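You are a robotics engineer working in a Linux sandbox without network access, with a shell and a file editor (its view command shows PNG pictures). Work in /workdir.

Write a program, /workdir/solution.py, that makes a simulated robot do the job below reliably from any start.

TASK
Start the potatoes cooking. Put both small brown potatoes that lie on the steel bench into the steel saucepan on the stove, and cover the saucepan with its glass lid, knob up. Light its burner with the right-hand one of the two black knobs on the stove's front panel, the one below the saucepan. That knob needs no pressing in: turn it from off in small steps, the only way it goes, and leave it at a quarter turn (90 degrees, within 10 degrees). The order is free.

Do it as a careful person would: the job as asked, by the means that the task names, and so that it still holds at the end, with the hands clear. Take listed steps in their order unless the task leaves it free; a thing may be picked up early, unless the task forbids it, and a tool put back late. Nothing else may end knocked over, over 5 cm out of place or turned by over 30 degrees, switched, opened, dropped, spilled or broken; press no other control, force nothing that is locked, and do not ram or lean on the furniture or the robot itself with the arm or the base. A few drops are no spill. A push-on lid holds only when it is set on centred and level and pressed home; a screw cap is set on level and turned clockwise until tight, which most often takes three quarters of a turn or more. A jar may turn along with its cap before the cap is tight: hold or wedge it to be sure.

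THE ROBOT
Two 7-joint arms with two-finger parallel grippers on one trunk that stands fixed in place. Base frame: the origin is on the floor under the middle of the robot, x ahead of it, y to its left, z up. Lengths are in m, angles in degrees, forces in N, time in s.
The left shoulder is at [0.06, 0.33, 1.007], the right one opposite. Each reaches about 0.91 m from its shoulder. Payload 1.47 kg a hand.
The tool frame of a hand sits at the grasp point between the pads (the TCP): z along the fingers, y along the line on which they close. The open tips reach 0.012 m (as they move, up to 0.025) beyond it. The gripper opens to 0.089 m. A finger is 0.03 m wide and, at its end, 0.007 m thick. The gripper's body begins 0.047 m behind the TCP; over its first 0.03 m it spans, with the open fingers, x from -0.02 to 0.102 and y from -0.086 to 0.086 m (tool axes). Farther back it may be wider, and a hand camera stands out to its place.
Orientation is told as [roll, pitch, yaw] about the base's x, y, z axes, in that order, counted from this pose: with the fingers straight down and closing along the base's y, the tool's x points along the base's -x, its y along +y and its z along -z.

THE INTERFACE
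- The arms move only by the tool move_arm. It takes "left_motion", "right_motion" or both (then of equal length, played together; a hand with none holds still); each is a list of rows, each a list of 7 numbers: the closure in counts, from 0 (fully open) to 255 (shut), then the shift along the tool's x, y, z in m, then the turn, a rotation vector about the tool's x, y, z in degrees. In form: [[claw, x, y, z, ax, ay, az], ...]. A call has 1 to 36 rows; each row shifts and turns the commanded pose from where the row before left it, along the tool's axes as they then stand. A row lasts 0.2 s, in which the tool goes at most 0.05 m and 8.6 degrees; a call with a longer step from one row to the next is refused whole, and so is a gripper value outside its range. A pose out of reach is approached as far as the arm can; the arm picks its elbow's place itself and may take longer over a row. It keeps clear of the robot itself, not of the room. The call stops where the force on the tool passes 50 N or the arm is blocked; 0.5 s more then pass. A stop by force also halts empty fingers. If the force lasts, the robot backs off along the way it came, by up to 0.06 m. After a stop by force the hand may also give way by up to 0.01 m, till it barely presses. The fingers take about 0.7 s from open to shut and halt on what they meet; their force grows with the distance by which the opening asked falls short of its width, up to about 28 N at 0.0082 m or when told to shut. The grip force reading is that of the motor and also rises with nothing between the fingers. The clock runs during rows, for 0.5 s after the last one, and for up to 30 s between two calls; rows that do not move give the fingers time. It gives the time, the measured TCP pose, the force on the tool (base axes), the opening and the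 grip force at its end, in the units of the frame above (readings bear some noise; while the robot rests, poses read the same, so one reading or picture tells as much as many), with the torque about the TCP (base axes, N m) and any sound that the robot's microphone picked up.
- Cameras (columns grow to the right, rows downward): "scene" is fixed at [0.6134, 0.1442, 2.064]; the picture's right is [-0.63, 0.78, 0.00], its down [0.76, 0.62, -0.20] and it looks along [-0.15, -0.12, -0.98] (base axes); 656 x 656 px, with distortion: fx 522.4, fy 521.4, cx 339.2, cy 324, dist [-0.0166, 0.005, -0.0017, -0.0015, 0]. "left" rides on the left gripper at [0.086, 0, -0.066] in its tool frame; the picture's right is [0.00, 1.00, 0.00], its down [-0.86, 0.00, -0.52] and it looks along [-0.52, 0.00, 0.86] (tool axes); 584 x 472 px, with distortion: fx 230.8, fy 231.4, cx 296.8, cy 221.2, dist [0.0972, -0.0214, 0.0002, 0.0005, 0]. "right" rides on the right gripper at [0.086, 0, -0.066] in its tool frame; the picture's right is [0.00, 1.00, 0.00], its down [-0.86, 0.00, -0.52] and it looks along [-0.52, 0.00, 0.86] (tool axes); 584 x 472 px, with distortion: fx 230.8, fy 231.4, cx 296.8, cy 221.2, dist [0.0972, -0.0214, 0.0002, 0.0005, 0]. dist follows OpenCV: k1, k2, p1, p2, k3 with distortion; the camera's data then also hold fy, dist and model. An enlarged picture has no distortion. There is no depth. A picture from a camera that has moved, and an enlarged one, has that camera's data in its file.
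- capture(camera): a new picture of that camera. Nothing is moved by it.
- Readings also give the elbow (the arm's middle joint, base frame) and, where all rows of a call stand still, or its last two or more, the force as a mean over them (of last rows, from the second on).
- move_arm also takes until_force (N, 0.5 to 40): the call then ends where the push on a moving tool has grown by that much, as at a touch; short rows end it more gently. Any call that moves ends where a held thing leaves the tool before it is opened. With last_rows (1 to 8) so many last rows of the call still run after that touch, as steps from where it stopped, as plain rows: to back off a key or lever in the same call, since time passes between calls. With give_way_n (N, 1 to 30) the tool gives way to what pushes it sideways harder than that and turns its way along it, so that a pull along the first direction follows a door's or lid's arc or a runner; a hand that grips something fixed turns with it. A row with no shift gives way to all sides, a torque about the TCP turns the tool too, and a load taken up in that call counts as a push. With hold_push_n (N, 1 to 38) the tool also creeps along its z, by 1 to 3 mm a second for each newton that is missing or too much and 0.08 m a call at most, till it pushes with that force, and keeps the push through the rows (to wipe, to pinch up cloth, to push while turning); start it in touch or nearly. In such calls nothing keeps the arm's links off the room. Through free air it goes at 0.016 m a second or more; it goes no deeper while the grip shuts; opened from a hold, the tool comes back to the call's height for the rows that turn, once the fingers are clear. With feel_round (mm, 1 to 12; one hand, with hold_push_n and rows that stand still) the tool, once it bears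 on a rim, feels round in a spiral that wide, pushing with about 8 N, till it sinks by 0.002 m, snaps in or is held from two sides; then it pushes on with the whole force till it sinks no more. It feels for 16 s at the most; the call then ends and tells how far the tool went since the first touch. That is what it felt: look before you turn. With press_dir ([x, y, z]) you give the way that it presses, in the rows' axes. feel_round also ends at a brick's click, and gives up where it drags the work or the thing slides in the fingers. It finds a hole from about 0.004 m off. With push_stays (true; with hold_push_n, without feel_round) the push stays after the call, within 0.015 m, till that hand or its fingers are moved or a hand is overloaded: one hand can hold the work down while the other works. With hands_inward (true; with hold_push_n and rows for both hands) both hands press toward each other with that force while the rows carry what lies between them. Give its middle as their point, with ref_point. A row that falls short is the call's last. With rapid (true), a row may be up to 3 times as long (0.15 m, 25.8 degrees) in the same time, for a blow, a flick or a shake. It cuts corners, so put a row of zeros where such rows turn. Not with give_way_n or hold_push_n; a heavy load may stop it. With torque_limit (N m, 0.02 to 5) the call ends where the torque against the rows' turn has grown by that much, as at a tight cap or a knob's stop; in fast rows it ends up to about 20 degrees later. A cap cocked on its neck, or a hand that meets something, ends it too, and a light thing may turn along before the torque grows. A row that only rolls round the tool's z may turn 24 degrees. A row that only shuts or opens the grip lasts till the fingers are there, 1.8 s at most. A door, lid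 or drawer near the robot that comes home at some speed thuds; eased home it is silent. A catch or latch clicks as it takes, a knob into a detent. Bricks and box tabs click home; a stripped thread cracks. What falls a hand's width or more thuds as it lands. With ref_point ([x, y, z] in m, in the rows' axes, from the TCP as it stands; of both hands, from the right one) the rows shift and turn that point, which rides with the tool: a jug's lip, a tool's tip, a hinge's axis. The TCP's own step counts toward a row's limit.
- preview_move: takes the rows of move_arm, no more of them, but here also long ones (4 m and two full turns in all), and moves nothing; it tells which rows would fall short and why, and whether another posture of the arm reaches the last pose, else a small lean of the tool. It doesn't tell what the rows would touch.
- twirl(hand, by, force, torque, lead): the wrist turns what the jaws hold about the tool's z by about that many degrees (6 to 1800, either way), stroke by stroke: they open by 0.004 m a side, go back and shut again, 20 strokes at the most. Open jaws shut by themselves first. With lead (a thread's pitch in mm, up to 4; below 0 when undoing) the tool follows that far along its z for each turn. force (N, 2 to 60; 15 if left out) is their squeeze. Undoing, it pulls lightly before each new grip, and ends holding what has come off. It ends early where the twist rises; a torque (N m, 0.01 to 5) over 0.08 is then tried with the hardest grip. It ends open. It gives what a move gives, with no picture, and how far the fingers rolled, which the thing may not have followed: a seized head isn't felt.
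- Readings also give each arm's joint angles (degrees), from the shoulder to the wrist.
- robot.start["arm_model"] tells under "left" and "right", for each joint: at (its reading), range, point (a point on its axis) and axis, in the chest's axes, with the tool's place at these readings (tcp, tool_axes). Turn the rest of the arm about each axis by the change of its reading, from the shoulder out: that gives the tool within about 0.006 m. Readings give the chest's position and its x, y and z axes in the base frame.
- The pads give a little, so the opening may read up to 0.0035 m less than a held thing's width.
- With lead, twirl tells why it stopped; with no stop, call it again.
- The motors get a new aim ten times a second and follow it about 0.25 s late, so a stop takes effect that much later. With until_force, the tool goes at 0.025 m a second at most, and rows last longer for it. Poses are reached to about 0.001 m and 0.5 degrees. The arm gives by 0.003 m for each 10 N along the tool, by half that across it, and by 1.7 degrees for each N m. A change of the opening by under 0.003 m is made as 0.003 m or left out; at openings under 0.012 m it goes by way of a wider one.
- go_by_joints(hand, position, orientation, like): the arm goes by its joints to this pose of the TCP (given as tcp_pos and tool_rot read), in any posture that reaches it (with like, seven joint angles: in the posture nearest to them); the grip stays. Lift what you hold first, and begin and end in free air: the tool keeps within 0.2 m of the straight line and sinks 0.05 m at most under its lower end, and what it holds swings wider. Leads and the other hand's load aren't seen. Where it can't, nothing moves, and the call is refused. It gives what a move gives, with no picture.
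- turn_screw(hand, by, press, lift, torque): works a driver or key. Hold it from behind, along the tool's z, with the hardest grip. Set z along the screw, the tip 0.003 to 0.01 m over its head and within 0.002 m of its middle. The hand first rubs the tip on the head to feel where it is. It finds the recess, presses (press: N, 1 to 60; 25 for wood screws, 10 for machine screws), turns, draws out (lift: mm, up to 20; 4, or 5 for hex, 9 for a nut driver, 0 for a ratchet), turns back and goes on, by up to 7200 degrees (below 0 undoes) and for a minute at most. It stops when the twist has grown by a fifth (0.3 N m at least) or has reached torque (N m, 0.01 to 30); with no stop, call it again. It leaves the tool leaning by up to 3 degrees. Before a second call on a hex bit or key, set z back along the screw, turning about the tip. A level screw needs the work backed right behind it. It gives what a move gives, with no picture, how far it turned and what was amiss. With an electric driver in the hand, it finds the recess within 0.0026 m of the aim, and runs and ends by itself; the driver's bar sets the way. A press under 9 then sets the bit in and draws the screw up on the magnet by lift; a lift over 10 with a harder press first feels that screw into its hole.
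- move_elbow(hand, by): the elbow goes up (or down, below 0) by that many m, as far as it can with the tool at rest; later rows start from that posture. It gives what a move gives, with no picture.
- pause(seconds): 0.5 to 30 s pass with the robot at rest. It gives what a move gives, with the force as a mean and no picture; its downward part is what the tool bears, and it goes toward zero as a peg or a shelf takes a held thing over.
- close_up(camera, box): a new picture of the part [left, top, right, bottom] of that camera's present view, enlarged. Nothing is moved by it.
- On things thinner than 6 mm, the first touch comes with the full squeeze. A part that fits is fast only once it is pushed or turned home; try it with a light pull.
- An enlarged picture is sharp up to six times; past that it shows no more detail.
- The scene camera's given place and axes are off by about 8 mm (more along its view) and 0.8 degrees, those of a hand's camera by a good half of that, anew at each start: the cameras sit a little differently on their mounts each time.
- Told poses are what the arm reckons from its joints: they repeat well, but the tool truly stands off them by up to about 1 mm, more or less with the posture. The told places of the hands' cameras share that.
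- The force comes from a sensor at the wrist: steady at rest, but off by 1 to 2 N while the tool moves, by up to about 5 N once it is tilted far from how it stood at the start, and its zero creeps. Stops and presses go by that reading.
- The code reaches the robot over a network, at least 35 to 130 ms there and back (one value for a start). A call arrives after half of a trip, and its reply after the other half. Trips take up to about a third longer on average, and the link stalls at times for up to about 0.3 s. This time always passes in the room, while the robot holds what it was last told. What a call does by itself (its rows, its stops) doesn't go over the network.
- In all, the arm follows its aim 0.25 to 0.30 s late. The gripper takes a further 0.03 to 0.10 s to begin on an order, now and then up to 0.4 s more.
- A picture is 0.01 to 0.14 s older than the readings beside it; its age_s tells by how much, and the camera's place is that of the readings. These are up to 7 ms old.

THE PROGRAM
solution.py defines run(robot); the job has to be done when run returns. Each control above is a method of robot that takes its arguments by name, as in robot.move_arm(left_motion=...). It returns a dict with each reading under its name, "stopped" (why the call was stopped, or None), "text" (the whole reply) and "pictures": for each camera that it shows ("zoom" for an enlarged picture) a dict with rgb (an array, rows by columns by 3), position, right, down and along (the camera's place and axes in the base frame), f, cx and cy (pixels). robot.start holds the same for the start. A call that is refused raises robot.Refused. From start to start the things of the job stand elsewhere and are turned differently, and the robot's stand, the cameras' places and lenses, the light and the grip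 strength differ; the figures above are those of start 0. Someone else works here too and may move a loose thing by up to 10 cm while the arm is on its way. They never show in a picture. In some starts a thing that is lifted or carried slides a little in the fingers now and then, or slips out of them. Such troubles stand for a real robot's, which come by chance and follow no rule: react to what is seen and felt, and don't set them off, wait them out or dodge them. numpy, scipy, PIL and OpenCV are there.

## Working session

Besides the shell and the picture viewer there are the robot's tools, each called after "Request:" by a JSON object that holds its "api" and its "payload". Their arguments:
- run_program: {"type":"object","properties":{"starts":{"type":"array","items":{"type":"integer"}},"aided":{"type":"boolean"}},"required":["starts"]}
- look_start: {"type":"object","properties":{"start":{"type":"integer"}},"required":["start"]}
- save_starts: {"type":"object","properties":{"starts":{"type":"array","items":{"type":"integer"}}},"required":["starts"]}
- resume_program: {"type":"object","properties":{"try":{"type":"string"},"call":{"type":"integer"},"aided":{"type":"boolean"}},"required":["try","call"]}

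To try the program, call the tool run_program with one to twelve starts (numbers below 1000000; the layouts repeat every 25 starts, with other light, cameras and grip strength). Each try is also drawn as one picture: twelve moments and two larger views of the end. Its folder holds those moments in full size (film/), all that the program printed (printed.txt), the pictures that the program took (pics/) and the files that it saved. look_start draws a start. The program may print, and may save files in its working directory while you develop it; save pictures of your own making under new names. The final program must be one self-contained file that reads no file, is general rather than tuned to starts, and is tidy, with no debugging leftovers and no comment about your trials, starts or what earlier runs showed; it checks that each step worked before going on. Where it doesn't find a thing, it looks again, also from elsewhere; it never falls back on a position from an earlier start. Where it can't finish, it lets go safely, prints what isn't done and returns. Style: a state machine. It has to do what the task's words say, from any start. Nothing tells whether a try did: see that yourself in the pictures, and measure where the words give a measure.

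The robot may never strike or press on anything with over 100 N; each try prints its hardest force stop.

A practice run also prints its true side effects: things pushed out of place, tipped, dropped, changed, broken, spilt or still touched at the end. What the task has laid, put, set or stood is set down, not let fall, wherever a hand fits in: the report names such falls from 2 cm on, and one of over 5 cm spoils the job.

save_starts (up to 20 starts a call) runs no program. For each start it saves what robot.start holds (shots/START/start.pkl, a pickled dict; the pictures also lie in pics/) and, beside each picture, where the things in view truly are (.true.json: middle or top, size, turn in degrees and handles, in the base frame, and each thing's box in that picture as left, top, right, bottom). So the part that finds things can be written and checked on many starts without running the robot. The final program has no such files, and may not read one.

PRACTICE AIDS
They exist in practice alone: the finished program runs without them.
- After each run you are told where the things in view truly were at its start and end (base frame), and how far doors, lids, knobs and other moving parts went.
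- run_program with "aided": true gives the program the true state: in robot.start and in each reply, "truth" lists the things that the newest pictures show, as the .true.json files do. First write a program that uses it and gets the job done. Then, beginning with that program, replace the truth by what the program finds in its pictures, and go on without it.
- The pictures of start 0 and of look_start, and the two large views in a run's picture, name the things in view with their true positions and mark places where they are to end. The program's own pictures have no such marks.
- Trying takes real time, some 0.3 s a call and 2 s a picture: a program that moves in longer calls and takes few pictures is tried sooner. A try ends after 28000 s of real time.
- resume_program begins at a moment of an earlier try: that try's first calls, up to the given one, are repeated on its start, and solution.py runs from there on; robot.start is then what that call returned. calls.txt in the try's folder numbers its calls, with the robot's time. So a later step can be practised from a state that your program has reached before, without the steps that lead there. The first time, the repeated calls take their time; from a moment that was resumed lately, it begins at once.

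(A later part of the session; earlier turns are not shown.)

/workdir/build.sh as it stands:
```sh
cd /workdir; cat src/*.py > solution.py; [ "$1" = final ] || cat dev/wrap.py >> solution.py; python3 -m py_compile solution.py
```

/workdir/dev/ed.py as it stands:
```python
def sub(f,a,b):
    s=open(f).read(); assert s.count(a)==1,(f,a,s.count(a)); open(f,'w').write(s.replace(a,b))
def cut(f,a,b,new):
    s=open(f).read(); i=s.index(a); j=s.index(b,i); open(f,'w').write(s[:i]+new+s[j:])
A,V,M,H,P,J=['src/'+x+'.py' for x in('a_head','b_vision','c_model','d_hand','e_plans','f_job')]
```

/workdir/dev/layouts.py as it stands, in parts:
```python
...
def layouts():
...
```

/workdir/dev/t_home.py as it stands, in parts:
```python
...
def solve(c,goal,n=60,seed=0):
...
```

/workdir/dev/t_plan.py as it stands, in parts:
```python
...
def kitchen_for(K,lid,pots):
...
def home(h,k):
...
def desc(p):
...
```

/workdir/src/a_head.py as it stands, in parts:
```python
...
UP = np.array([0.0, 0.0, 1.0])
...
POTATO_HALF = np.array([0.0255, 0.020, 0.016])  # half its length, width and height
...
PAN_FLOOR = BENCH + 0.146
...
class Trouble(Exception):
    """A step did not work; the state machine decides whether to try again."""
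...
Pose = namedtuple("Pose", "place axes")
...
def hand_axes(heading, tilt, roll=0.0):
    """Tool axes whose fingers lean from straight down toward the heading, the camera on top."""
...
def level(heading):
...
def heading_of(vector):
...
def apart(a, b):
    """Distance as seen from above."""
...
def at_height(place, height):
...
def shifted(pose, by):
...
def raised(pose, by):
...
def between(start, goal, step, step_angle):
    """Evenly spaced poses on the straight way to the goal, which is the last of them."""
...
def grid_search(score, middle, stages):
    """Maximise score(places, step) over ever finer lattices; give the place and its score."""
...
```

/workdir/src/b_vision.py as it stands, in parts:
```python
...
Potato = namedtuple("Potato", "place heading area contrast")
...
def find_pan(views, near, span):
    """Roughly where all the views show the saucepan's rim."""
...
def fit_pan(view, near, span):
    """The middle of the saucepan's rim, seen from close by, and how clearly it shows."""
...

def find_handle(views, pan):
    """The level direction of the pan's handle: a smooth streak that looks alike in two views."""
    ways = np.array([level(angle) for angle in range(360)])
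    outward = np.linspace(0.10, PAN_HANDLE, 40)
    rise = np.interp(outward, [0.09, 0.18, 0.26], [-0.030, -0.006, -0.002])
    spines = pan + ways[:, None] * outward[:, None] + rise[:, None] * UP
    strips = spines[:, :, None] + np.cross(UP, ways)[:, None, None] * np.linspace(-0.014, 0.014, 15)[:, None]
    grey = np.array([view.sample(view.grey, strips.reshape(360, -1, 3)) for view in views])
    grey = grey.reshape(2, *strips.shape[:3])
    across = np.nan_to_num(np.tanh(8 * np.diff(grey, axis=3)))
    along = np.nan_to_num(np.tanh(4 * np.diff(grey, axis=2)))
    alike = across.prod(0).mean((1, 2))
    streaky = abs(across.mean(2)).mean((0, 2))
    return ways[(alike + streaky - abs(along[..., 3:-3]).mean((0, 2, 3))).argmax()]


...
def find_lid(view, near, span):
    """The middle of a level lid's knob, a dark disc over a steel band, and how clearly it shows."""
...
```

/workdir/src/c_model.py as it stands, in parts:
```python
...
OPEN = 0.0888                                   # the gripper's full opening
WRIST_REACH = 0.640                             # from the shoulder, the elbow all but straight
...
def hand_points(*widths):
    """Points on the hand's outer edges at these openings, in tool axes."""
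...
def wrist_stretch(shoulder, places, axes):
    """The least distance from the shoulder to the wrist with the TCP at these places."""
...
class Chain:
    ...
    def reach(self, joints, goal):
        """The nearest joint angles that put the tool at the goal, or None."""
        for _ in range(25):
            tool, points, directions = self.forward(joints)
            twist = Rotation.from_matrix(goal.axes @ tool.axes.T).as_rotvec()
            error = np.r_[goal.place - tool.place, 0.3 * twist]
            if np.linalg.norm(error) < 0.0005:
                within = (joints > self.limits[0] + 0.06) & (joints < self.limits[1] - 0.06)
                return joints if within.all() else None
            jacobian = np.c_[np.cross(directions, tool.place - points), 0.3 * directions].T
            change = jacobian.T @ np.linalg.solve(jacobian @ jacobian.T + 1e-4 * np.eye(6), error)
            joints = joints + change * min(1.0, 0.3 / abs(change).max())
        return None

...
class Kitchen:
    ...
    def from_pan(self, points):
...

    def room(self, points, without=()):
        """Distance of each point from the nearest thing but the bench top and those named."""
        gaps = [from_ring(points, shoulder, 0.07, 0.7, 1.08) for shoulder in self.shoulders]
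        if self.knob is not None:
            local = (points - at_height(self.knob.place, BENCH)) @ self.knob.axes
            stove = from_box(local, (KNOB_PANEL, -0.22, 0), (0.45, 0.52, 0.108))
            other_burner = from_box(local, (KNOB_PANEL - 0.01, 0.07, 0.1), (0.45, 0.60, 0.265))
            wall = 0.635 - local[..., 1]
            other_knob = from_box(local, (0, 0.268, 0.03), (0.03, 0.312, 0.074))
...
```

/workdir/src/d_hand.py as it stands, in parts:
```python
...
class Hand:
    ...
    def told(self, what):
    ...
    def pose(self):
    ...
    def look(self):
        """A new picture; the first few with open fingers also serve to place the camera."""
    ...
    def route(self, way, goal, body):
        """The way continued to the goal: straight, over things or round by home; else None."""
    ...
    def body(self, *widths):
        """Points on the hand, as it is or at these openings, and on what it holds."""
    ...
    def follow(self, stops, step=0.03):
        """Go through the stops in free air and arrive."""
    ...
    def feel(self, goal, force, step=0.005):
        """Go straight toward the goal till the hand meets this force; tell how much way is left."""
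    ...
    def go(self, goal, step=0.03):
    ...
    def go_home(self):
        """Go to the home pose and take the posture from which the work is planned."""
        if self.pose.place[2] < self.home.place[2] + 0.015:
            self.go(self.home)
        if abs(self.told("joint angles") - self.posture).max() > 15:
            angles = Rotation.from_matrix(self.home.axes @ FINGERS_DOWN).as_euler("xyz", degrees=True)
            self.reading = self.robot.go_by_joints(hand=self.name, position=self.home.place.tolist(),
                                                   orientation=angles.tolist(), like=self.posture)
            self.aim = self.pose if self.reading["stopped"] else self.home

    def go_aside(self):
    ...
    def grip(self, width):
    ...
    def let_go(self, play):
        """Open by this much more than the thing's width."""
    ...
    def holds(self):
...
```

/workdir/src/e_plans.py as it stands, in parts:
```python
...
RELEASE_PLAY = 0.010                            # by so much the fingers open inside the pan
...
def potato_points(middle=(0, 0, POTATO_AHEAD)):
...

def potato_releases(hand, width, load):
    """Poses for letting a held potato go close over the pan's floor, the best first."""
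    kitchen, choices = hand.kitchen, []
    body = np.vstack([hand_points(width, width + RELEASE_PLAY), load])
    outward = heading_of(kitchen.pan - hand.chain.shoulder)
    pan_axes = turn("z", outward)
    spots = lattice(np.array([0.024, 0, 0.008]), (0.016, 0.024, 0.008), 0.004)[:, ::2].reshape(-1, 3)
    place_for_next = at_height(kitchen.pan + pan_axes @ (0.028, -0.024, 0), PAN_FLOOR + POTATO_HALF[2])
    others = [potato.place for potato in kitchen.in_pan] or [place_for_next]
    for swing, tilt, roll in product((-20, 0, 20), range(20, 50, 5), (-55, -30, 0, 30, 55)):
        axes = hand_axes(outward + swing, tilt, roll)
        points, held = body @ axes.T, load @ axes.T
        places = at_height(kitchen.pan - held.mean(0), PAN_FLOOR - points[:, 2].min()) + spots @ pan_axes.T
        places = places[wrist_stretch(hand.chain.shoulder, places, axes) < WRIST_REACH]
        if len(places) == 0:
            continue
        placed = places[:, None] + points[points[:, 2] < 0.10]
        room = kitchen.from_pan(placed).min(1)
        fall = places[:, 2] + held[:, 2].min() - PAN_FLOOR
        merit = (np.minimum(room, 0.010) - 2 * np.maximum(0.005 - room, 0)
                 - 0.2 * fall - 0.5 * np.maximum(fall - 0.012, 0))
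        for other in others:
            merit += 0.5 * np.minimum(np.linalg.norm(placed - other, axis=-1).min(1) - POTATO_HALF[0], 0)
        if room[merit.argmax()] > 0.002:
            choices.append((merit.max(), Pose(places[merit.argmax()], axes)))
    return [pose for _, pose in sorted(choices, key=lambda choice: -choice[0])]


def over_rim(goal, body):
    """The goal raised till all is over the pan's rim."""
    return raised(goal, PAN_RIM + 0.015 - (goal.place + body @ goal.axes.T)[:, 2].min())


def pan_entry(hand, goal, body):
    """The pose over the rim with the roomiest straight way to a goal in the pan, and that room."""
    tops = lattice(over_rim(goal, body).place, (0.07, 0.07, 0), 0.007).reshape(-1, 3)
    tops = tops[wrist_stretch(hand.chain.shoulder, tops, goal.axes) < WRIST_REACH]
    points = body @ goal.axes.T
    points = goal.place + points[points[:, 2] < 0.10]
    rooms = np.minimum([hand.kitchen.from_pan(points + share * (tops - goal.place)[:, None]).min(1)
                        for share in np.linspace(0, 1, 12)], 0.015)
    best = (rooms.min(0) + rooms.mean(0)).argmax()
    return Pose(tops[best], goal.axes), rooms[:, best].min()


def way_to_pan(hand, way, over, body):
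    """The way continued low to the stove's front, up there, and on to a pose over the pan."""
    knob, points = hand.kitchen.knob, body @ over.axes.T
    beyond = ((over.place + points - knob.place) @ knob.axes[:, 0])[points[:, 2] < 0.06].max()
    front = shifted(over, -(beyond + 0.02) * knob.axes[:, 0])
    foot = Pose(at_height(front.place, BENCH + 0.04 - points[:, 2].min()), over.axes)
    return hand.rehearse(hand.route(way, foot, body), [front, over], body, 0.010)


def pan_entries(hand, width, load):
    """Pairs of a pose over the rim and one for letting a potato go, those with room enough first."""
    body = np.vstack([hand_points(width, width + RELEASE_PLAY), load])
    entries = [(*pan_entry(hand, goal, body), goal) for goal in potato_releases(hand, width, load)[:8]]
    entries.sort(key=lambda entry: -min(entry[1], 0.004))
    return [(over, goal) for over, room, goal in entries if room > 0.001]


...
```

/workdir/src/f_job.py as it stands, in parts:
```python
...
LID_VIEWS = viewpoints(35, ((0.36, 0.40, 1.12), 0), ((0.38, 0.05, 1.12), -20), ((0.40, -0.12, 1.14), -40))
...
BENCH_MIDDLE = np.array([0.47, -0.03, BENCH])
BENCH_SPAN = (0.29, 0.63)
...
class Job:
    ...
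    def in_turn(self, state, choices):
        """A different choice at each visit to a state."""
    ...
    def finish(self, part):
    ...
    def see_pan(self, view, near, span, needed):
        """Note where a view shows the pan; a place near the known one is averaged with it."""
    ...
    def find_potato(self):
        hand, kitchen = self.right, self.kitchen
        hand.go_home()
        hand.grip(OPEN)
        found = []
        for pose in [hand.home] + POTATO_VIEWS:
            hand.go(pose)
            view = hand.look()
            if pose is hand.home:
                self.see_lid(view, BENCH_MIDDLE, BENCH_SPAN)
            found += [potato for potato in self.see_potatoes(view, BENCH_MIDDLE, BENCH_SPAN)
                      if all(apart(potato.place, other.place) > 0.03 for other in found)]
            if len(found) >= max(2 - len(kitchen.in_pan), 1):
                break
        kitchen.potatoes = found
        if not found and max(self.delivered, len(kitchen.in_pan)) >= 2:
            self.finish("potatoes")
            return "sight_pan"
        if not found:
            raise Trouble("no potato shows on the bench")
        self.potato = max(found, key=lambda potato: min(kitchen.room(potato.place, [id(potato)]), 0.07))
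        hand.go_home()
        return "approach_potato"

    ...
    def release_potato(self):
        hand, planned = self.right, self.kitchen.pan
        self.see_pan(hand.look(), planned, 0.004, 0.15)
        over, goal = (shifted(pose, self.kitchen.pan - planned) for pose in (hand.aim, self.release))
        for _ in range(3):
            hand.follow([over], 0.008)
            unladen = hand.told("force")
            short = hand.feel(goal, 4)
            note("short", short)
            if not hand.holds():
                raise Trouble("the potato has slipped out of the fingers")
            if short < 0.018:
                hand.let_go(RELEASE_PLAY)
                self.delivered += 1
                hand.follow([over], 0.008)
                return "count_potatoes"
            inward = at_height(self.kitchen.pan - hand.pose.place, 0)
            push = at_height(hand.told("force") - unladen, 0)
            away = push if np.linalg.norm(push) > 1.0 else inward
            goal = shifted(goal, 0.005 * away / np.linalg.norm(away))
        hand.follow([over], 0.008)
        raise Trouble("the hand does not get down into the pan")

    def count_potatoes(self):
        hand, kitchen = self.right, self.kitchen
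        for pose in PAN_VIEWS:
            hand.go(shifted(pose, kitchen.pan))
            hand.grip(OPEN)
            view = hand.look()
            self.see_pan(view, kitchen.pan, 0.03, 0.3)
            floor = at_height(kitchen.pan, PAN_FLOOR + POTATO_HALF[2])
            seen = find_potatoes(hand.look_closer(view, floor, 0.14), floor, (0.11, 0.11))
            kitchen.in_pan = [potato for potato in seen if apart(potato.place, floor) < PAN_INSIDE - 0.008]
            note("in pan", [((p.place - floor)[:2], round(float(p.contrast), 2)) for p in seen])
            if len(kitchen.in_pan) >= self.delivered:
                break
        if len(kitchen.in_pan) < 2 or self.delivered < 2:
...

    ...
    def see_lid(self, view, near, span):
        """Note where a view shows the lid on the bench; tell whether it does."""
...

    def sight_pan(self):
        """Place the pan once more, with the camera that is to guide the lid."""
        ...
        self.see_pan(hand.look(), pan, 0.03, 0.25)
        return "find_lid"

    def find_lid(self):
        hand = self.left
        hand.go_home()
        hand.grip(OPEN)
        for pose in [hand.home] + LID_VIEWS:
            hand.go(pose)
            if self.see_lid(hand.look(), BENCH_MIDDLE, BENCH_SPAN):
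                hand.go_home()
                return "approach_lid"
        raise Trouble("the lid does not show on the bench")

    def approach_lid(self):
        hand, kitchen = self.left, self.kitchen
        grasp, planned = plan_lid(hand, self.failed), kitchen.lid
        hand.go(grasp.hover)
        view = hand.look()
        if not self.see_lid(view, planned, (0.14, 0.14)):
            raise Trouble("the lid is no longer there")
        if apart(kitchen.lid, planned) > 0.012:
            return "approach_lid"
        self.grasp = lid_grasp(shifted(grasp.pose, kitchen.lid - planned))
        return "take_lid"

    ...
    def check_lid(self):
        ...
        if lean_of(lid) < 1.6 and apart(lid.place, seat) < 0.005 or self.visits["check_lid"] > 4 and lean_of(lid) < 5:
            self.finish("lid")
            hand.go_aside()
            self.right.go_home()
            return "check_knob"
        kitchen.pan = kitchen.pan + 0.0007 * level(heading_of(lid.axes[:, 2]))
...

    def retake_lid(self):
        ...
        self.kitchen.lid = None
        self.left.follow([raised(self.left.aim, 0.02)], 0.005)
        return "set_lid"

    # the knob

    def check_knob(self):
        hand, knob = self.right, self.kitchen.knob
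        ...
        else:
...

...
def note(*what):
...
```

View /workdir/v/a.png

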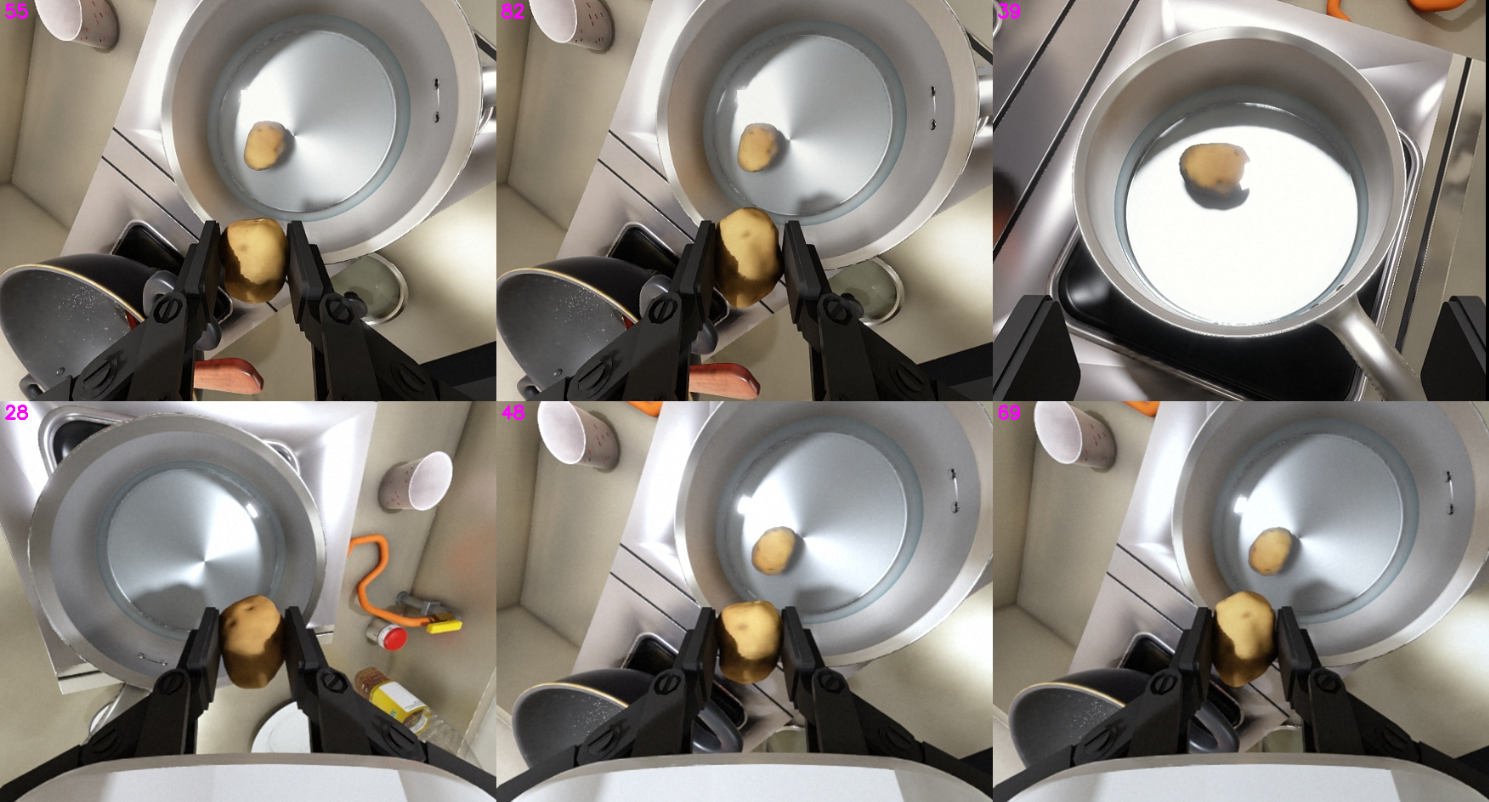

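```bash
cd /workdir; python3 - <<'EOF'
exec(open('dev/ed.py').read())
cut(P,'def potato_releases(','def over_rim','''def potato_releases(hand, body, load):
    """Poses for letting a held potato go close over the pan's floor, the best first."""
    kitchen, choices = hand.kitchen, []
    outward = heading_of(kitchen.pan - hand.chain.shoulder)
    for swing, tilt, roll in product((-20, 0, 20), (12, 20, 27, 34, 40, 45), (-55, -30, 0, 30, 55)):
        axes = hand_axes(outward + swing, tilt, roll)
        points, held = body @ axes.T, load @ axes.T
        points = points[points[:, 2] < 0.08]

        def merit(places, _):
            placed = places[:, None] + points
            room = kitchen.from_pan(placed).min(1)
            fall = places[:, 2] + held[:, 2].min() - PAN_FLOOR
            aside = apart(places + held.mean(0), kitchen.pan) * (not kitchen.in_pan)
            possible = ((wrist_stretch(hand.chain.shoulder, places, axes) < WRIST_REACH)
                        & (places[:, 2] + points[:, 2].min() > PAN_FLOOR))
            return (np.minimum(room, 0.009) - 2 * np.maximum(0.005 - room, 0) - ~possible
                    - 0.2 * fall - 0.5 * np.maximum(fall - 0.012, 0) + 0.2 * np.minimum(aside, 0.05)
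                    + 0.5 * np.minimum(kitchen.from_potatoes_in_pan(placed).min(1), 0.004))

        middle = at_height(kitchen.pan - held.mean(0), PAN_FLOOR + 0.009 - points[:, 2].min())
        place, value = grid_search(merit, middle, [((0.048, 0.048, 0.008), 0.008), ([0.004] * 3, 0.002)])
        choices.append((value, Pose(place, axes)))
    return [pose for value, pose in sorted(choices, key=lambda choice: -choice[0]) if value > -0.5]


''')
cut(P,'    rooms = np.minimum([hand.kitchen.from_pan','def way_to_pan','''    placed = [points + share * (tops - goal.place)[:, None] for share in np.linspace(0, 1, 12)]
    rooms = np.minimum([hand.kitchen.from_pan(step).min(1) for step in placed], 0.012)
    passing = np.minimum([hand.kitchen.from_potatoes_in_pan(step).min(1) for step in placed[:5]], 0.008)
    best = (rooms.min(0) + rooms.mean(0) + passing.mean(0)).argmax()
    return Pose(tops[best], goal.axes), rooms[:, best].min()


''')
sub(P,'potato_releases(hand, width, load)[:8]','potato_releases(hand, body, load)[:8]')
sub(P,'points = goal.place + points[points[:, 2] < 0.10]','points = goal.place + points[points[:, 2] < 0.08]')
sub(M,'    def room(self, points, without=()):','''    def from_potatoes_in_pan(self, points):
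        gaps = [np.linalg.norm((points - potato.place) * (1, 1, 1.35), axis=-1) - POTATO_HALF[:2].mean()
                for potato in self.in_pan]
        return np.min(gaps + [np.ones(points.shape[:-1])], 0)

    def room(self, points, without=()):''')
sub(M,'''            change = jacobian.T @ np.linalg.solve(jacobian @ jacobian.T + 1e-4 * np.eye(6), error)
''','''            ease = 0.2 * (np.clip(joints, self.limits[0] + 0.35, self.limits[1] - 0.35) - joints)
            damped = jacobian @ jacobian.T + 1e-4 * np.eye(6)
            change = ease + jacobian.T @ np.linalg.solve(damped, error - jacobian @ ease)
''')
sub(V,'def find_handle','''def pan_has_moved(view, pan):
    """Whether the view shows the saucepan's rim much better at another place than at this one."""
    place, clarity = fit_pan(view, find_pan([view], pan, (0.11, 0.11)), 0.008)
    return apart(place, pan) > 0.010 and clarity > max(0.25, 1.5 * fit_pan(view, pan, 0.005)[1])


def find_handle''')
cut(H,'        if self.pose.place[2] < self.home.place[2] + 0.015:','            angles = Rotation','''        pose, height = self.pose, self.home.place[2] + 0.02
        if pose.place[2] < height - 0.005:
            part_way = Pose(at_height((3 * pose.place + self.home.place) / 4, height), pose.axes)
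            self.go(self.home if self.route(self.here, self.home, self.body()) else part_way)
        if abs(self.told("joint angles") - self.posture).max() > 15:
''')
sub(J,'''        hand, planned = self.right, self.kitchen.pan
        self.see_pan(hand.look(), planned, 0.004, 0.15)
        over, goal = (shifted(pose, self.kitchen.pan - planned) for pose in (hand.aim, self.release))
''','''        hand, over, goal = self.right, self.right.aim, self.release
        if pan_has_moved(hand.look(), self.kitchen.pan):
            raise Trouble("the saucepan has moved")
''')
cut(J,'''            hand.follow([over], 0.008)
            unladen''','    def count_potatoes','''            short = hand.feel(goal, 4)
            note("short", short)
            if not hand.holds():
                raise Trouble("the potato has slipped out of the fingers")
            low_enough = hand.pose.place[2] - goal.place[2] < 0.012
            if low_enough:
                hand.let_go(RELEASE_PLAY)
                self.delivered += 1
            hand.follow([over], 0.008)
            if low_enough:
                return "count_potatoes"
            goal = shifted(goal, 0.006 * self.way_off_contact(short))
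        raise Trouble("the hand does not get down into the pan")

''')
EOF
cat > dev/t_rel.py <<'EOF'
exec(open('dev/t_plan.py').read().split("if __name__")[0])
seen=set()
for s,l in layouts().items():
    if tuple(l['knob']) in seen: continue
    seen.add(tuple(l['knob']))
    k=kitchen_for(l['knob'],l['lid'],l['pots']); R=home('right',k); t0=time.time(); out=''
    load=potato_points((0,0,0.014)); body=np.vstack([hand_points(0.04,0.05),load])
    for n in range(2):
        over,goal=pan_entries(R,0.04,load)[0]; pp=goal.place+load.mean(0)@goal.axes.T
        gap=min(k.from_potatoes_in_pan(ps.place+body@ps.axes.T).min() for ps in between(over,goal,0.005,5))
        out+=f" | {desc(goal)} at{((pp-k.pan)[:2]*1000).round()} way{pan_entry(R,goal,body)[1]*1000:.0f} fall{((goal.place+load@goal.axes.T)[:,2].min()-PAN_FLOOR)*1000:.0f} other{gap*1000:.0f}"
        k.in_pan=[Potato(at_height(pp,PAN_FLOOR+0.017),0,0,0)]
    print(s,l['knob'][:2],out,f'{time.time()-t0:.1f}s')
EOF
python3 dev/t_rel.py
```

```text
0 [0.625 0.05 ]  | h24 t40 at[44. 20.] way7 fall13 other1000 | h53 t34 at[ 26. -28.] way6 fall18 other10 6.0s
1 [ 0.575 -0.05 ]  | h45 t27 at[36. 16.] way10 fall3 other1000 | h51 t20 at[ 10. -20.] way10 fall6 other3 6.5s
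2 [0.525 0.   ]  | h16 t27 at[32. 24.] way9 fall3 other1000 | h56 t20 at[ 12. -20.] way9 fall6 other8 7.4s
3 [0.575 0.   ]  | h29 t27 at[40.  6.] way9 fall3 other1000 | h-12 t20 at[-4. 20.] way9 fall6 other5 6.5s
4 [ 0.625 -0.05 ]  | h-9 t34 at[40.  8.] way9 fall5 other1000 | h-15 t27 at[-2. 32.] way8 fall12 other6 5.9s
5 [0.575 0.05 ]  | h52 t27 at[34. 20.] way9 fall3 other1000 | h58 t20 at[ 12. -20.] way6 fall6 other5 6.1s
6 [0.625 0.   ]  | h0 t34 at[42.  0.] way8 fall1 other1000 | h-32 t27 at[ 8. 26.] way5 fall14 other5 6.4s
7 [0.525 0.05 ]  | h74 t27 at[24. 32.] way9 fall3 other1000 | h61 t12 at[  8. -12.] way10 fall5 other6 8.1s
```

```bash
cd /workdir; python3 - <<'EOF'
exec(open('dev/ed.py').read())
sub(P,'- 0.2 * fall - 0.5 * np.maximum(fall - 0.012, 0)','- 0.2 * fall - np.maximum(fall - 0.012, 0)')
cut(J,'        for _ in range(3):\n            short = hand.feel(goal, 4)','    def count_potatoes','''        inward = heading_of(self.kitchen.pan - goal.place)
        for shift in [0.0] + [0.006 * level(inward + side) for side in (0, 90, -90)]:
            short = hand.feel(shifted(goal, shift), 4)
            note("short", short)
            if not hand.holds():
                raise Trouble("the potato has slipped out of the fingers")
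            if hand.pose.place[2] - goal.place[2] < 0.010:
                hand.let_go(RELEASE_PLAY)
                self.delivered += 1
                hand.follow([over], 0.008)
                return "count_potatoes"
            hand.follow([over], 0.008)
        raise Trouble("the hand does not get down into the pan")

''')
s=open(J).read().replace('return "sight_pan"','return "find_lid"'); open(J,'w').write(s)
cut(J,'    def sight_pan','    def approach_lid','''    def find_lid(self):
        hand = self.left
        self.right.go_aside()
        hand.go_home()
        hand.grip(OPEN)
        for pose in [hand.home] + LID_VIEWS:
            hand.go(pose)
            if self.see_lid(hand.look(), BENCH_MIDDLE, BENCH_SPAN):
                return "sight_pan"
        raise Trouble("the lid does not show on the bench")

    def sight_pan(self):
        """Place the pan once more, with the camera that is to guide the lid."""
        hand, pan = self.left, self.kitchen.pan
        hand.go_home()
        heading = heading_of(pan - hand.chain.shoulder) + self.in_turn("sight_pan", (0, 15, -15))
        hand.go(Pose(pan - 0.10 * level(heading) + 0.11 * UP, hand_axes(heading, 50)))
        self.see_pan(hand.look(), pan, 0.03, 0.25)
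        hand.go_home()
        return "approach_lid"

''')
sub(J,'''        self.left.follow([raised(self.left.aim, 0.02)], 0.005)
''','''        self.left.follow([raised(self.left.aim, 0.02)], 0.005)
        if self.visits["retake_lid"] == 3:
            raise Trouble("the lid does not seat where the pan was seen")
''')
sub(J,'''            self.finish("lid")
            hand.go_aside()
            self.right.go_home()
            return "check_knob"''','''            self.finish("lid")
            return "change_hands"''')
sub(J,'''    def check_knob(self):''','''    def change_hands(self):
        self.left.go_aside()
        self.right.go_home()
        return "check_knob"

    def check_knob(self):''')
EOF
sh build.sh; cat > dev/s.py <<'EOF'
# short summary of the traces of a run: notes of interest
import sys,glob,re
for d in sorted(glob.glob(f'runs/{sys.argv[1]}_*')):
    t=open(d+'/trace.txt').read().split('\n'); print('==',d[5:])
    for key in sys.argv[2:]:
        print('  ',key,' | '.join(re.sub(r'(\.\d{4})\d+',r'\1',l.strip()[len(key)+3:]).replace('array','').replace('  ',' ') for l in t if l.strip().startswith('# '+key+' ') and not(key=='lid' and 'fit' in l))[:420])
EOF
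python3 dev/s.py 010 handle lid | cut -c1-250
```

```text
== 010_start1
   handle -119.0 bowl [ 0.6345 -0.3995 0.839 ]
   lid [0.4415 0.3  0.8315] 0.8655 | [0.4335 0.3015 0.8315] 0.8642 | [0.432 0.303 0.8315] 0.8984 | [0.4335 0.3015 0.8315] 0.8964 | [0.432 0.3015 0.8315] 0.9013 | [0.44  0.3035 0.8315] 0.8779 | [0.435 0.302 0.8315] 1.2465
== 010_start10
   handle -120.0000 bowl [ 0.685 -0.3945 0.839 ]
   lid [0.525 0.3435 0.8315] 1.2306 | [0.525 0.35  0.8315] 1.0306 | [0.5235 0.351 0.8315] 1.0258 | [0.5235 0.3435 0.8315] 1.2390 | [0.5265 0.344 0.8315] 1.2366
== 010_start2
   handle -120.0000 bowl [ 0.581 -0.3445 0.839 ]
   lid [0.412 0.4165 0.8315] 1.0830 | [0.4135 0.411 0.8315] 0.4132 | [0.4135 0.4115 0.8315] 0.4214 | [0.4135 0.4165 0.8315] 1.0510 | [0.412 0.413 0.8315] 1.3240
== 010_start4
   handle -122.0000 bowl [ 0.6775 -0.3965 0.839 ]
   lid [0.491 0.2385 0.8315] 1.1416 | [0.49  0.2415 0.8315] 0.8595 | [0.49  0.2415 0.8315] 0.8592 | [0.4915 0.24  0.8315] 1.1458 | [0.4915 0.2385 0.8315] 1.3779
== 010_start5
   handle -126.0000 bowl [ 0.631 -0.2975 0.839 ]
   lid [0.4915 0.165 0.8315] 0.8938 | [0.4935 0.162 0.8315] 0.9608 | [0.493 0.162 0.8315] 0.9060 | [0.49  0.1635 0.8315] 0.9301 | [0.4635 0.205 0.8315] 1.0447 | [0.4455 0.2285 0.8315] 1.0480 | [0.446 0.2285 0.8315] 1.1817
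== 010_start7
   handle -126.0000 bowl [ 0.5815 -0.2965 0.839 ]
   lid [0.4235 0.428 0.8315] 1.0655 | [ 0.675 -0.039  0.8315] 0.4024 | [ 0.668 -0.0315 0.8315] 0.4353 | [0.4235 0.4265 0.8315] 1.0496 | [0.425 0.4285 0.8315] 1.4383
== 010_start8
   handle -123.0000 bowl [ 0.6315 -0.35  0.839 ]
   lid [0.488 0.105 0.8315] 0.9338 | [0.4865 0.1065 0.8315] 1.1977 | [0.487 0.105 0.8315] 1.1486 | [0.4855 0.105 0.8315] 1.1961 | [0.488 0.1035 0.8315] 0.9814 | [0.4835 0.1035 0.8315] 1.3834
== 010_start9
   handle -123.0000 bowl [ 0.5865 -0.346  0.839 ]
   lid [0.339 0.4415 0.8315] 0.6330 | [ 0.691 -0.1035 0.8315] 0.4641 | [ 0.705 -0.135  0.8315] 0.3830 | [0.3355 0.443 0.8315] 0.6447 | [0.335 0.4415 0.8315] 1.3222
```

Request:
{"api": "run_program", "payload": {"starts": [29,10,26,33,11,12,13,14], "aided": true}}

```text
start 29: the program ran to its end; ended at 234 s after 106 calls; force stops 0; side effects: none; picture: runs/011_start29/film.png
truly, at the start (base frame, m): new potato middle [0.601, -0.02, 0.796], turned -34.0 degrees; saucepan middle [0.752, -0.174, 0.967], turned -125.0 degrees; new potato middle [0.424, -0.371, 0.796], turned 7.0 degrees; saucepan lid middle [0.491, 0.239, 0.809], turned -6.0 degrees; right knob of the stove middle [0.625, -0.05, 0.832], turned to 0.0 degrees (shut 0.0, open 160.0)
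truly, at the end (base frame, m): new potato middle [0.829, -0.116, 0.945], turned 38.0 degrees; saucepan middle [0.752, -0.174, 0.967], turned -125.0 degrees; new potato middle [0.838, -0.068, 0.943], turned 31.0 degrees; saucepan lid middle [0.799, -0.106, 1.033], turned -66.0 degrees; right knob of the stove middle [0.625, -0.05, 0.832], turned to 90.5 degrees (shut 0.0, open 160.0); right pan support middle [0.8, -0.106, 0.898], turned -90.0 degrees; left knob of the stove middle [0.625, 0.24, 0.832], turned to 0.0 degrees (shut 0.0, open 160.0)
truly, parts that move: right knob of the stove turns from 0 (shut) to 160 (open) degrees: 0 at the start, 0 to 91.2 on the way, 90.5 at the end; left knob of the stove turns from 0 (shut) to 160 (open) degrees: 0 at the start, 0 to 0 on the way, 0 at the end
All done.

start 10: the program ran to its end; ended at 240 s after 105 calls; force stops 0; side effects: none; picture: runs/011_start10/film.png
truly, at the start (base frame, m): new potato middle [0.466, -0.078, 0.796], turned 61.0 degrees; saucepan middle [0.752, -0.174, 0.967], turned -125.0 degrees; new potato middle [0.537, -0.409, 0.796], turned 129.0 degrees; saucepan lid middle [0.525, 0.345, 0.809], turned -173.0 degrees; right knob of the stove middle [0.625, -0.05, 0.832], turned to 0.0 degrees (shut 0.0, open 160.0)
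truly, at the end (base frame, m): new potato middle [0.836, -0.113, 0.945], turned -46.0 degrees; saucepan middle [0.752, -0.174, 0.967], turned -125.0 degrees; new potato middle [0.834, -0.066, 0.943], turned -132.0 degrees; saucepan lid middle [0.799, -0.105, 1.034], turned 127.0 degrees; right knob of the stove middle [0.625, -0.05, 0.832], turned to 89.3 degrees (shut 0.0, open 160.0); right pan support middle [0.8, -0.106, 0.898], turned -90.0 degrees; left knob of the stove middle [0.625, 0.24, 0.832], turned to 0.0 degrees (shut 0.0, open 160.0)
truly, parts that move: right knob of the stove turns from 0 (shut) to 160 (open) degrees: 0 at the start, 0 to 90 on the way, 89.3 at the end; left knob of the stove turns from 0 (shut) to 160 (open) degrees: 0 at the start, 0 to 0 on the way, 0 at the end
All done.

start 26: the program ran to its end; ended at 214 s after 102 calls; force stops 0; side effects: none; picture: runs/011_start26/film.png
truly, at the start (base frame, m): new potato middle [0.354, -0.146, 0.796], turned 44.0 degrees; saucepan middle [0.702, -0.174, 0.967], turned -125.0 degrees; new potato middle [0.344, -0.29, 0.796], turned -127.0 degrees; saucepan lid middle [0.435, 0.301, 0.809], turned -30.0 degrees; right knob of the stove middle [0.575, -0.05, 0.832], turned to 0.0 degrees (shut 0.0, open 160.0)
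truly, at the end (base frame, m): new potato middle [0.753, -0.123, 0.945], turned 66.0 degrees; saucepan middle [0.702, -0.174, 0.967], turned -125.0 degrees; new potato middle [0.781, -0.083, 0.943], turned -171.0 degrees; saucepan lid middle [0.749, -0.106, 1.034], turned -107.0 degrees; right knob of the stove middle [0.575, -0.05, 0.832], turned to 89.4 degrees (shut 0.0, open 160.0); right pan support middle [0.75, -0.106, 0.898], turned -90.0 degrees; wooden wok spatula middle [0.696, 0.189, 0.998], turned -106.0 degrees; left knob of the stove middle [0.575, 0.24, 0.832], turned to 0.0 degrees (shut 0.0, open 160.0); wok middle [0.75, 0.3, 0.969], turned -90.0 degrees; chip of garlic middle [0.602, -0.38, 0.797], turned 166.0 degrees; piece of spring onion middle [0.613, -0.38, 0.793], turned 148.0 degrees; slice of ginger middle [0.752, 0.356, 0.923], turned -25.0 degrees; piece of spring onion middle [0.623, -0.373, 0.792], turned -64.0 degrees
truly, parts that move: right knob of the stove turns from 0 (shut) to 160 (open) degrees: 0 at the start, 0 to 89.8 on the way, 89.4 at the end; left knob of the stove turns from 0 (shut) to 160 (open) degrees: 0 at the start, 0 to 0 on the way, 0 at the end
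All done.

start 33: the program ran to its end; ended at 240 s after 110 calls; force stops 0; side effects: none; picture: runs/011_start33/film.png
truly, at the start (base frame, m): new potato middle [0.433, -0.371, 0.796], turned 97.0 degrees; saucepan middle [0.702, -0.124, 0.967], turned -125.0 degrees; new potato middle [0.316, -0.221, 0.796], turned -35.0 degrees; saucepan lid middle [0.482, 0.105, 0.809], turned -15.0 degrees; right knob of the stove middle [0.575, 0.0, 0.832], turned to 0.0 degrees (shut 0.0, open 160.0)
truly, at the end (base frame, m): new potato middle [0.76, -0.077, 0.945], turned -114.0 degrees; saucepan middle [0.702, -0.124, 0.967], turned -125.0 degrees; new potato middle [0.784, -0.031, 0.943], turned 66.0 degrees; saucepan lid middle [0.749, -0.056, 1.033], turned -15.0 degrees; right knob of the stove middle [0.575, 0.0, 0.832], turned to 89.5 degrees (shut 0.0, open 160.0); wooden wok spatula middle [0.696, 0.239, 0.998], turned -106.0 degrees; right pan support middle [0.75, -0.056, 0.898], turned -90.0 degrees; left knob of the stove middle [0.575, 0.29, 0.832], turned to 0.0 degrees (shut 0.0, open 160.0); chip of garlic middle [0.602, -0.33, 0.797], turned 166.0 degrees; piece of spring onion middle [0.613, -0.33, 0.793], turned 148.0 degrees; wok middle [0.75, 0.35, 0.969], turned -90.0 degrees; chip of garlic middle [0.608, -0.335, 0.792], turned -139.0 degrees; piece of spring onion middle [0.615, -0.339, 0.797], turned 53.0 degrees; piece of spring onion middle [0.623, -0.323, 0.792], turned -64.0 degrees; chip of garlic middle [0.599, -0.349, 0.794], turned -61.0 degrees; white bowl with a dark rim middle [0.63, -0.35, 0.81], turned -90.0 degrees
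truly, parts that move: right knob of the stove turns from 0 (shut) to 160 (open) degrees: 0 at the start, 0 to 89.7 on the way, 89.5 at the end; left knob of the stove turns from 0 (shut) to 160 (open) degrees: 0 at the start, 0 to 0 on the way, 0 at the end
All done.

start 11: the program ran to its end; ended at 255 s after 120 calls; force stops 0; side effects: none; picture: runs/011_start11/film.png
truly, at the start (base frame, m): new potato middle [0.34, -0.243, 0.796], turned -58.0 degrees; saucepan middle [0.702, -0.174, 0.967], turned -125.0 degrees; new potato middle [0.447, -0.482, 0.796], turned -138.0 degrees; saucepan lid middle [0.459, 0.157, 0.809], turned 163.0 degrees; right knob of the stove middle [0.575, -0.05, 0.832], turned to 0.0 degrees (shut 0.0, open 160.0)
truly, at the end (base frame, m): new potato middle [0.755, -0.119, 0.945], turned 72.0 degrees; saucepan middle [0.702, -0.174, 0.967], turned -125.0 degrees; new potato middle [0.783, -0.08, 0.943], turned -176.0 degrees; saucepan lid middle [0.749, -0.105, 1.034], turned -168.0 degrees; right knob of the stove middle [0.575, -0.05, 0.832], turned to 89.3 degrees (shut 0.0, open 160.0); right pan support middle [0.75, -0.106, 0.898], turned -90.0 degrees; wooden wok spatula middle [0.696, 0.189, 0.998], turned -106.0 degrees; left knob of the stove middle [0.575, 0.24, 0.832], turned to 0.0 degrees (shut 0.0, open 160.0); wok middle [0.75, 0.3, 0.969], turned -90.0 degrees; chip of garlic middle [0.602, -0.379, 0.797], turned 166.0 degrees; piece of spring onion middle [0.613, -0.38, 0.793], turned 148.0 degrees; piece of spring onion middle [0.623, -0.373, 0.792], turned -64.0 degrees; slice of ginger middle [0.752, 0.356, 0.923], turned -25.0 degrees; piece of spring onion middle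 [0.615, -0.389, 0.797], turned 53.0 degrees
truly, parts that move: right knob of the stove turns from 0 (shut) to 160 (open) degrees: 0 at the start, 0 to 89.8 on the way, 89.3 at the end; left knob of the stove turns from 0 (shut) to 160 (open) degrees: 0 at the start, 0 to 0 on the way, 0 at the end
carry_lid: the left arm was stopped: stopped in row 5 (left hand): the held thing left the tool; the commanded pose is now the measured one
All done.

start 12: the program ran to its end; ended at 221 s after 106 calls; force stops 0; side effects: none; picture: runs/011_start12/film.png
truly, at the start (base frame, m): new potato middle [0.31, 0.101, 0.796], turned 19.0 degrees; saucepan middle [0.702, -0.074, 0.967], turned -125.0 degrees; new potato middle [0.328, -0.219, 0.796], turned 0.0 degrees; saucepan lid middle [0.489, 0.166, 0.809], turned 21.0 degrees; right knob of the stove middle [0.575, 0.05, 0.832], turned to 0.0 degrees (shut 0.0, open 160.0)
truly, at the end (base frame, m): new potato middle [0.765, -0.022, 0.945], turned 88.0 degrees; saucepan middle [0.702, -0.074, 0.967], turned -125.0 degrees; new potato middle [0.788, 0.031, 0.943], turned 49.0 degrees; saucepan lid middle [0.75, -0.007, 1.034], turned 25.0 degrees; right knob of the stove middle [0.575, 0.05, 0.832], turned to 89.4 degrees (shut 0.0, open 160.0); wooden wok spatula middle [0.696, 0.289, 0.998], turned -106.0 degrees; left knob of the stove middle [0.575, 0.34, 0.832], turned to 0.0 degrees (shut 0.0, open 160.0); chip of garlic middle [0.602, -0.28, 0.797], turned 166.0 degrees; piece of spring onion middle [0.613, -0.28, 0.793], turned 148.0 degrees; piece of spring onion middle [0.615, -0.289, 0.797], turned 53.0 degrees; chip of garlic middle [0.599, -0.299, 0.794], turned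 -61.0 degrees; white bowl with a dark rim middle [0.63, -0.3, 0.81], turned -90.0 degrees; piece of spring onion middle [0.623, -0.273, 0.792], turned -64.0 degrees; piece of spring onion middle [0.632, -0.272, 0.792], turned 40.0 degrees; piece of spring onion middle [0.615, -0.306, 0.796], turned -26.0 degrees; chip of garlic middle [0.607, -0.303, 0.79], turned -94.0 degrees
truly, parts that move: right knob of the stove turns from 0 (shut) to 160 (open) degrees: 0 at the start, 0 to 89.8 on the way, 89.4 at the end; left knob of the stove turns from 0 (shut) to 160 (open) degrees: 0 at the start, 0 to 0 on the way, 0 at the end; top drawer slides from 0 (shut) to 475 (open) mm: 0 at the start, 0 to 0 on the way, 0 at the end; right pan cupboard door turns from 0 (shut) to 108 (open) degrees: 0 at the start, 0 to 0 on the way, 0 at the end
All done.

start 13: the program ran to its end; ended at 222 s after 106 calls; force stops 0; side effects: none; picture: runs/011_start13/film.png
truly, at the start (base frame, m): new potato middle [0.335, -0.073, 0.796], turned 65.0 degrees; saucepan middle [0.702, -0.124, 0.967], turned -125.0 degrees; new potato middle [0.38, -0.206, 0.796], turned -50.0 degrees; saucepan lid middle [0.452, 0.206, 0.809], turned 70.0 degrees; right knob of the stove middle [0.575, 0.0, 0.832], turned to 0.0 degrees (shut 0.0, open 160.0)
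truly, at the end (base frame, m): new potato middle [0.764, -0.08, 0.945], turned 70.0 degrees; saucepan middle [0.702, -0.124, 0.967], turned -125.0 degrees; new potato middle [0.788, -0.027, 0.943], turned 61.0 degrees; saucepan lid middle [0.749, -0.055, 1.033], turned 26.0 degrees; right knob of the stove middle [0.575, 0.0, 0.832], turned to 89.9 degrees (shut 0.0, open 160.0); wooden wok spatula middle [0.696, 0.239, 0.998], turned -106.0 degrees; right pan support middle [0.75, -0.056, 0.898], turned -90.0 degrees; left knob of the stove middle [0.575, 0.29, 0.832], turned to 0.0 degrees (shut 0.0, open 160.0); chip of garlic middle [0.602, -0.33, 0.797], turned 166.0 degrees; piece of spring onion middle [0.613, -0.33, 0.793], turned 148.0 degrees; piece of spring onion middle [0.615, -0.339, 0.797], turned 53.0 degrees; wok middle [0.75, 0.35, 0.969], turned -90.0 degrees; chip of garlic middle [0.599, -0.349, 0.794], turned -61.0 degrees; white bowl with a dark rim middle [0.63, -0.35, 0.81], turned -90.0 degrees; piece of spring onion middle [0.632, -0.322, 0.792], turned 40.0 degrees; chip of garlic middle [0.623, -0.345, 0.794], turned -107.0 degrees
truly, parts that move: right knob of the stove turns from 0 (shut) to 160 (open) degrees: 0 at the start, 0 to 90.2 on the way, 89.9 at the end; left knob of the stove turns from 0 (shut) to 160 (open) degrees: 0 at the start, 0 to 0 on the way, 0 at the end
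All done.

start 14: the program ran to its end; ended at 242 s after 112 calls; force stops 0; side effects: none; picture: runs/011_start14/film.png
truly, at the start (base frame, m): new potato middle [0.343, 0.04, 0.796], turned 98.0 degrees; saucepan middle [0.652, -0.074, 0.967], turned -125.0 degrees; new potato middle [0.463, -0.333, 0.796], turned 85.0 degrees; saucepan lid middle [0.386, 0.492, 0.809], turned -103.0 degrees; right knob of the stove middle [0.525, 0.05, 0.832], turned to 0.0 degrees (shut 0.0, open 160.0); wooden wok spatula middle [0.646, 0.289, 0.998], turned -106.0 degrees; sliver of ginger middle [0.662, 0.314, 0.93], turned -64.0 degrees; left knob of the stove middle [0.525, 0.34, 0.832], turned to 0.0 degrees (shut 0.0, open 160.0)
truly, at the end (base frame, m): new potato middle [0.748, 0.0, 0.945], turned 13.0 degrees; saucepan middle [0.652, -0.074, 0.967], turned -125.0 degrees; new potato middle [0.694, 0.012, 0.943], turned 24.0 degrees; saucepan lid middle [0.701, -0.005, 1.034], turned -100.0 degrees; right knob of the stove middle [0.525, 0.05, 0.832], turned to 89.3 degrees (shut 0.0, open 160.0); wooden wok spatula middle [0.646, 0.289, 0.998], turned -106.0 degrees; left knob of the stove middle [0.525, 0.34, 0.832], turned to 0.0 degrees (shut 0.0, open 160.0); wok middle [0.7, 0.4, 0.969], turned -90.0 degrees; chip of garlic middle [0.552, -0.28, 0.797], turned 166.0 degrees; sliver of ginger middle [0.662, 0.314, 0.93], turned -64.0 degrees; right pan support middle [0.7, -0.006, 0.898], turned -90.0 degrees; piece of spring onion middle [0.563, -0.28, 0.793], turned 148.0 degrees; white bowl with a dark rim middle [0.58, -0.3, 0.81], turned -90.0 degrees; piece of spring onion middle [0.565, -0.289, 0.797], turned 53.0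 degrees; piece of spring onion middle [0.573, -0.273, 0.792], turned -64.0 degrees; chip of garlic middle [0.549, -0.299, 0.794], turned -61.0 degrees
truly, parts that move: right knob of the stove turns from 0 (shut) to 160 (open) degrees: 0 at the start, 0 to 89.8 on the way, 89.3 at the end; left knob of the stove turns from 0 (shut) to 160 (open) degrees: 0 at the start, 0 to 0 on the way, 0 at the end
All done.
```

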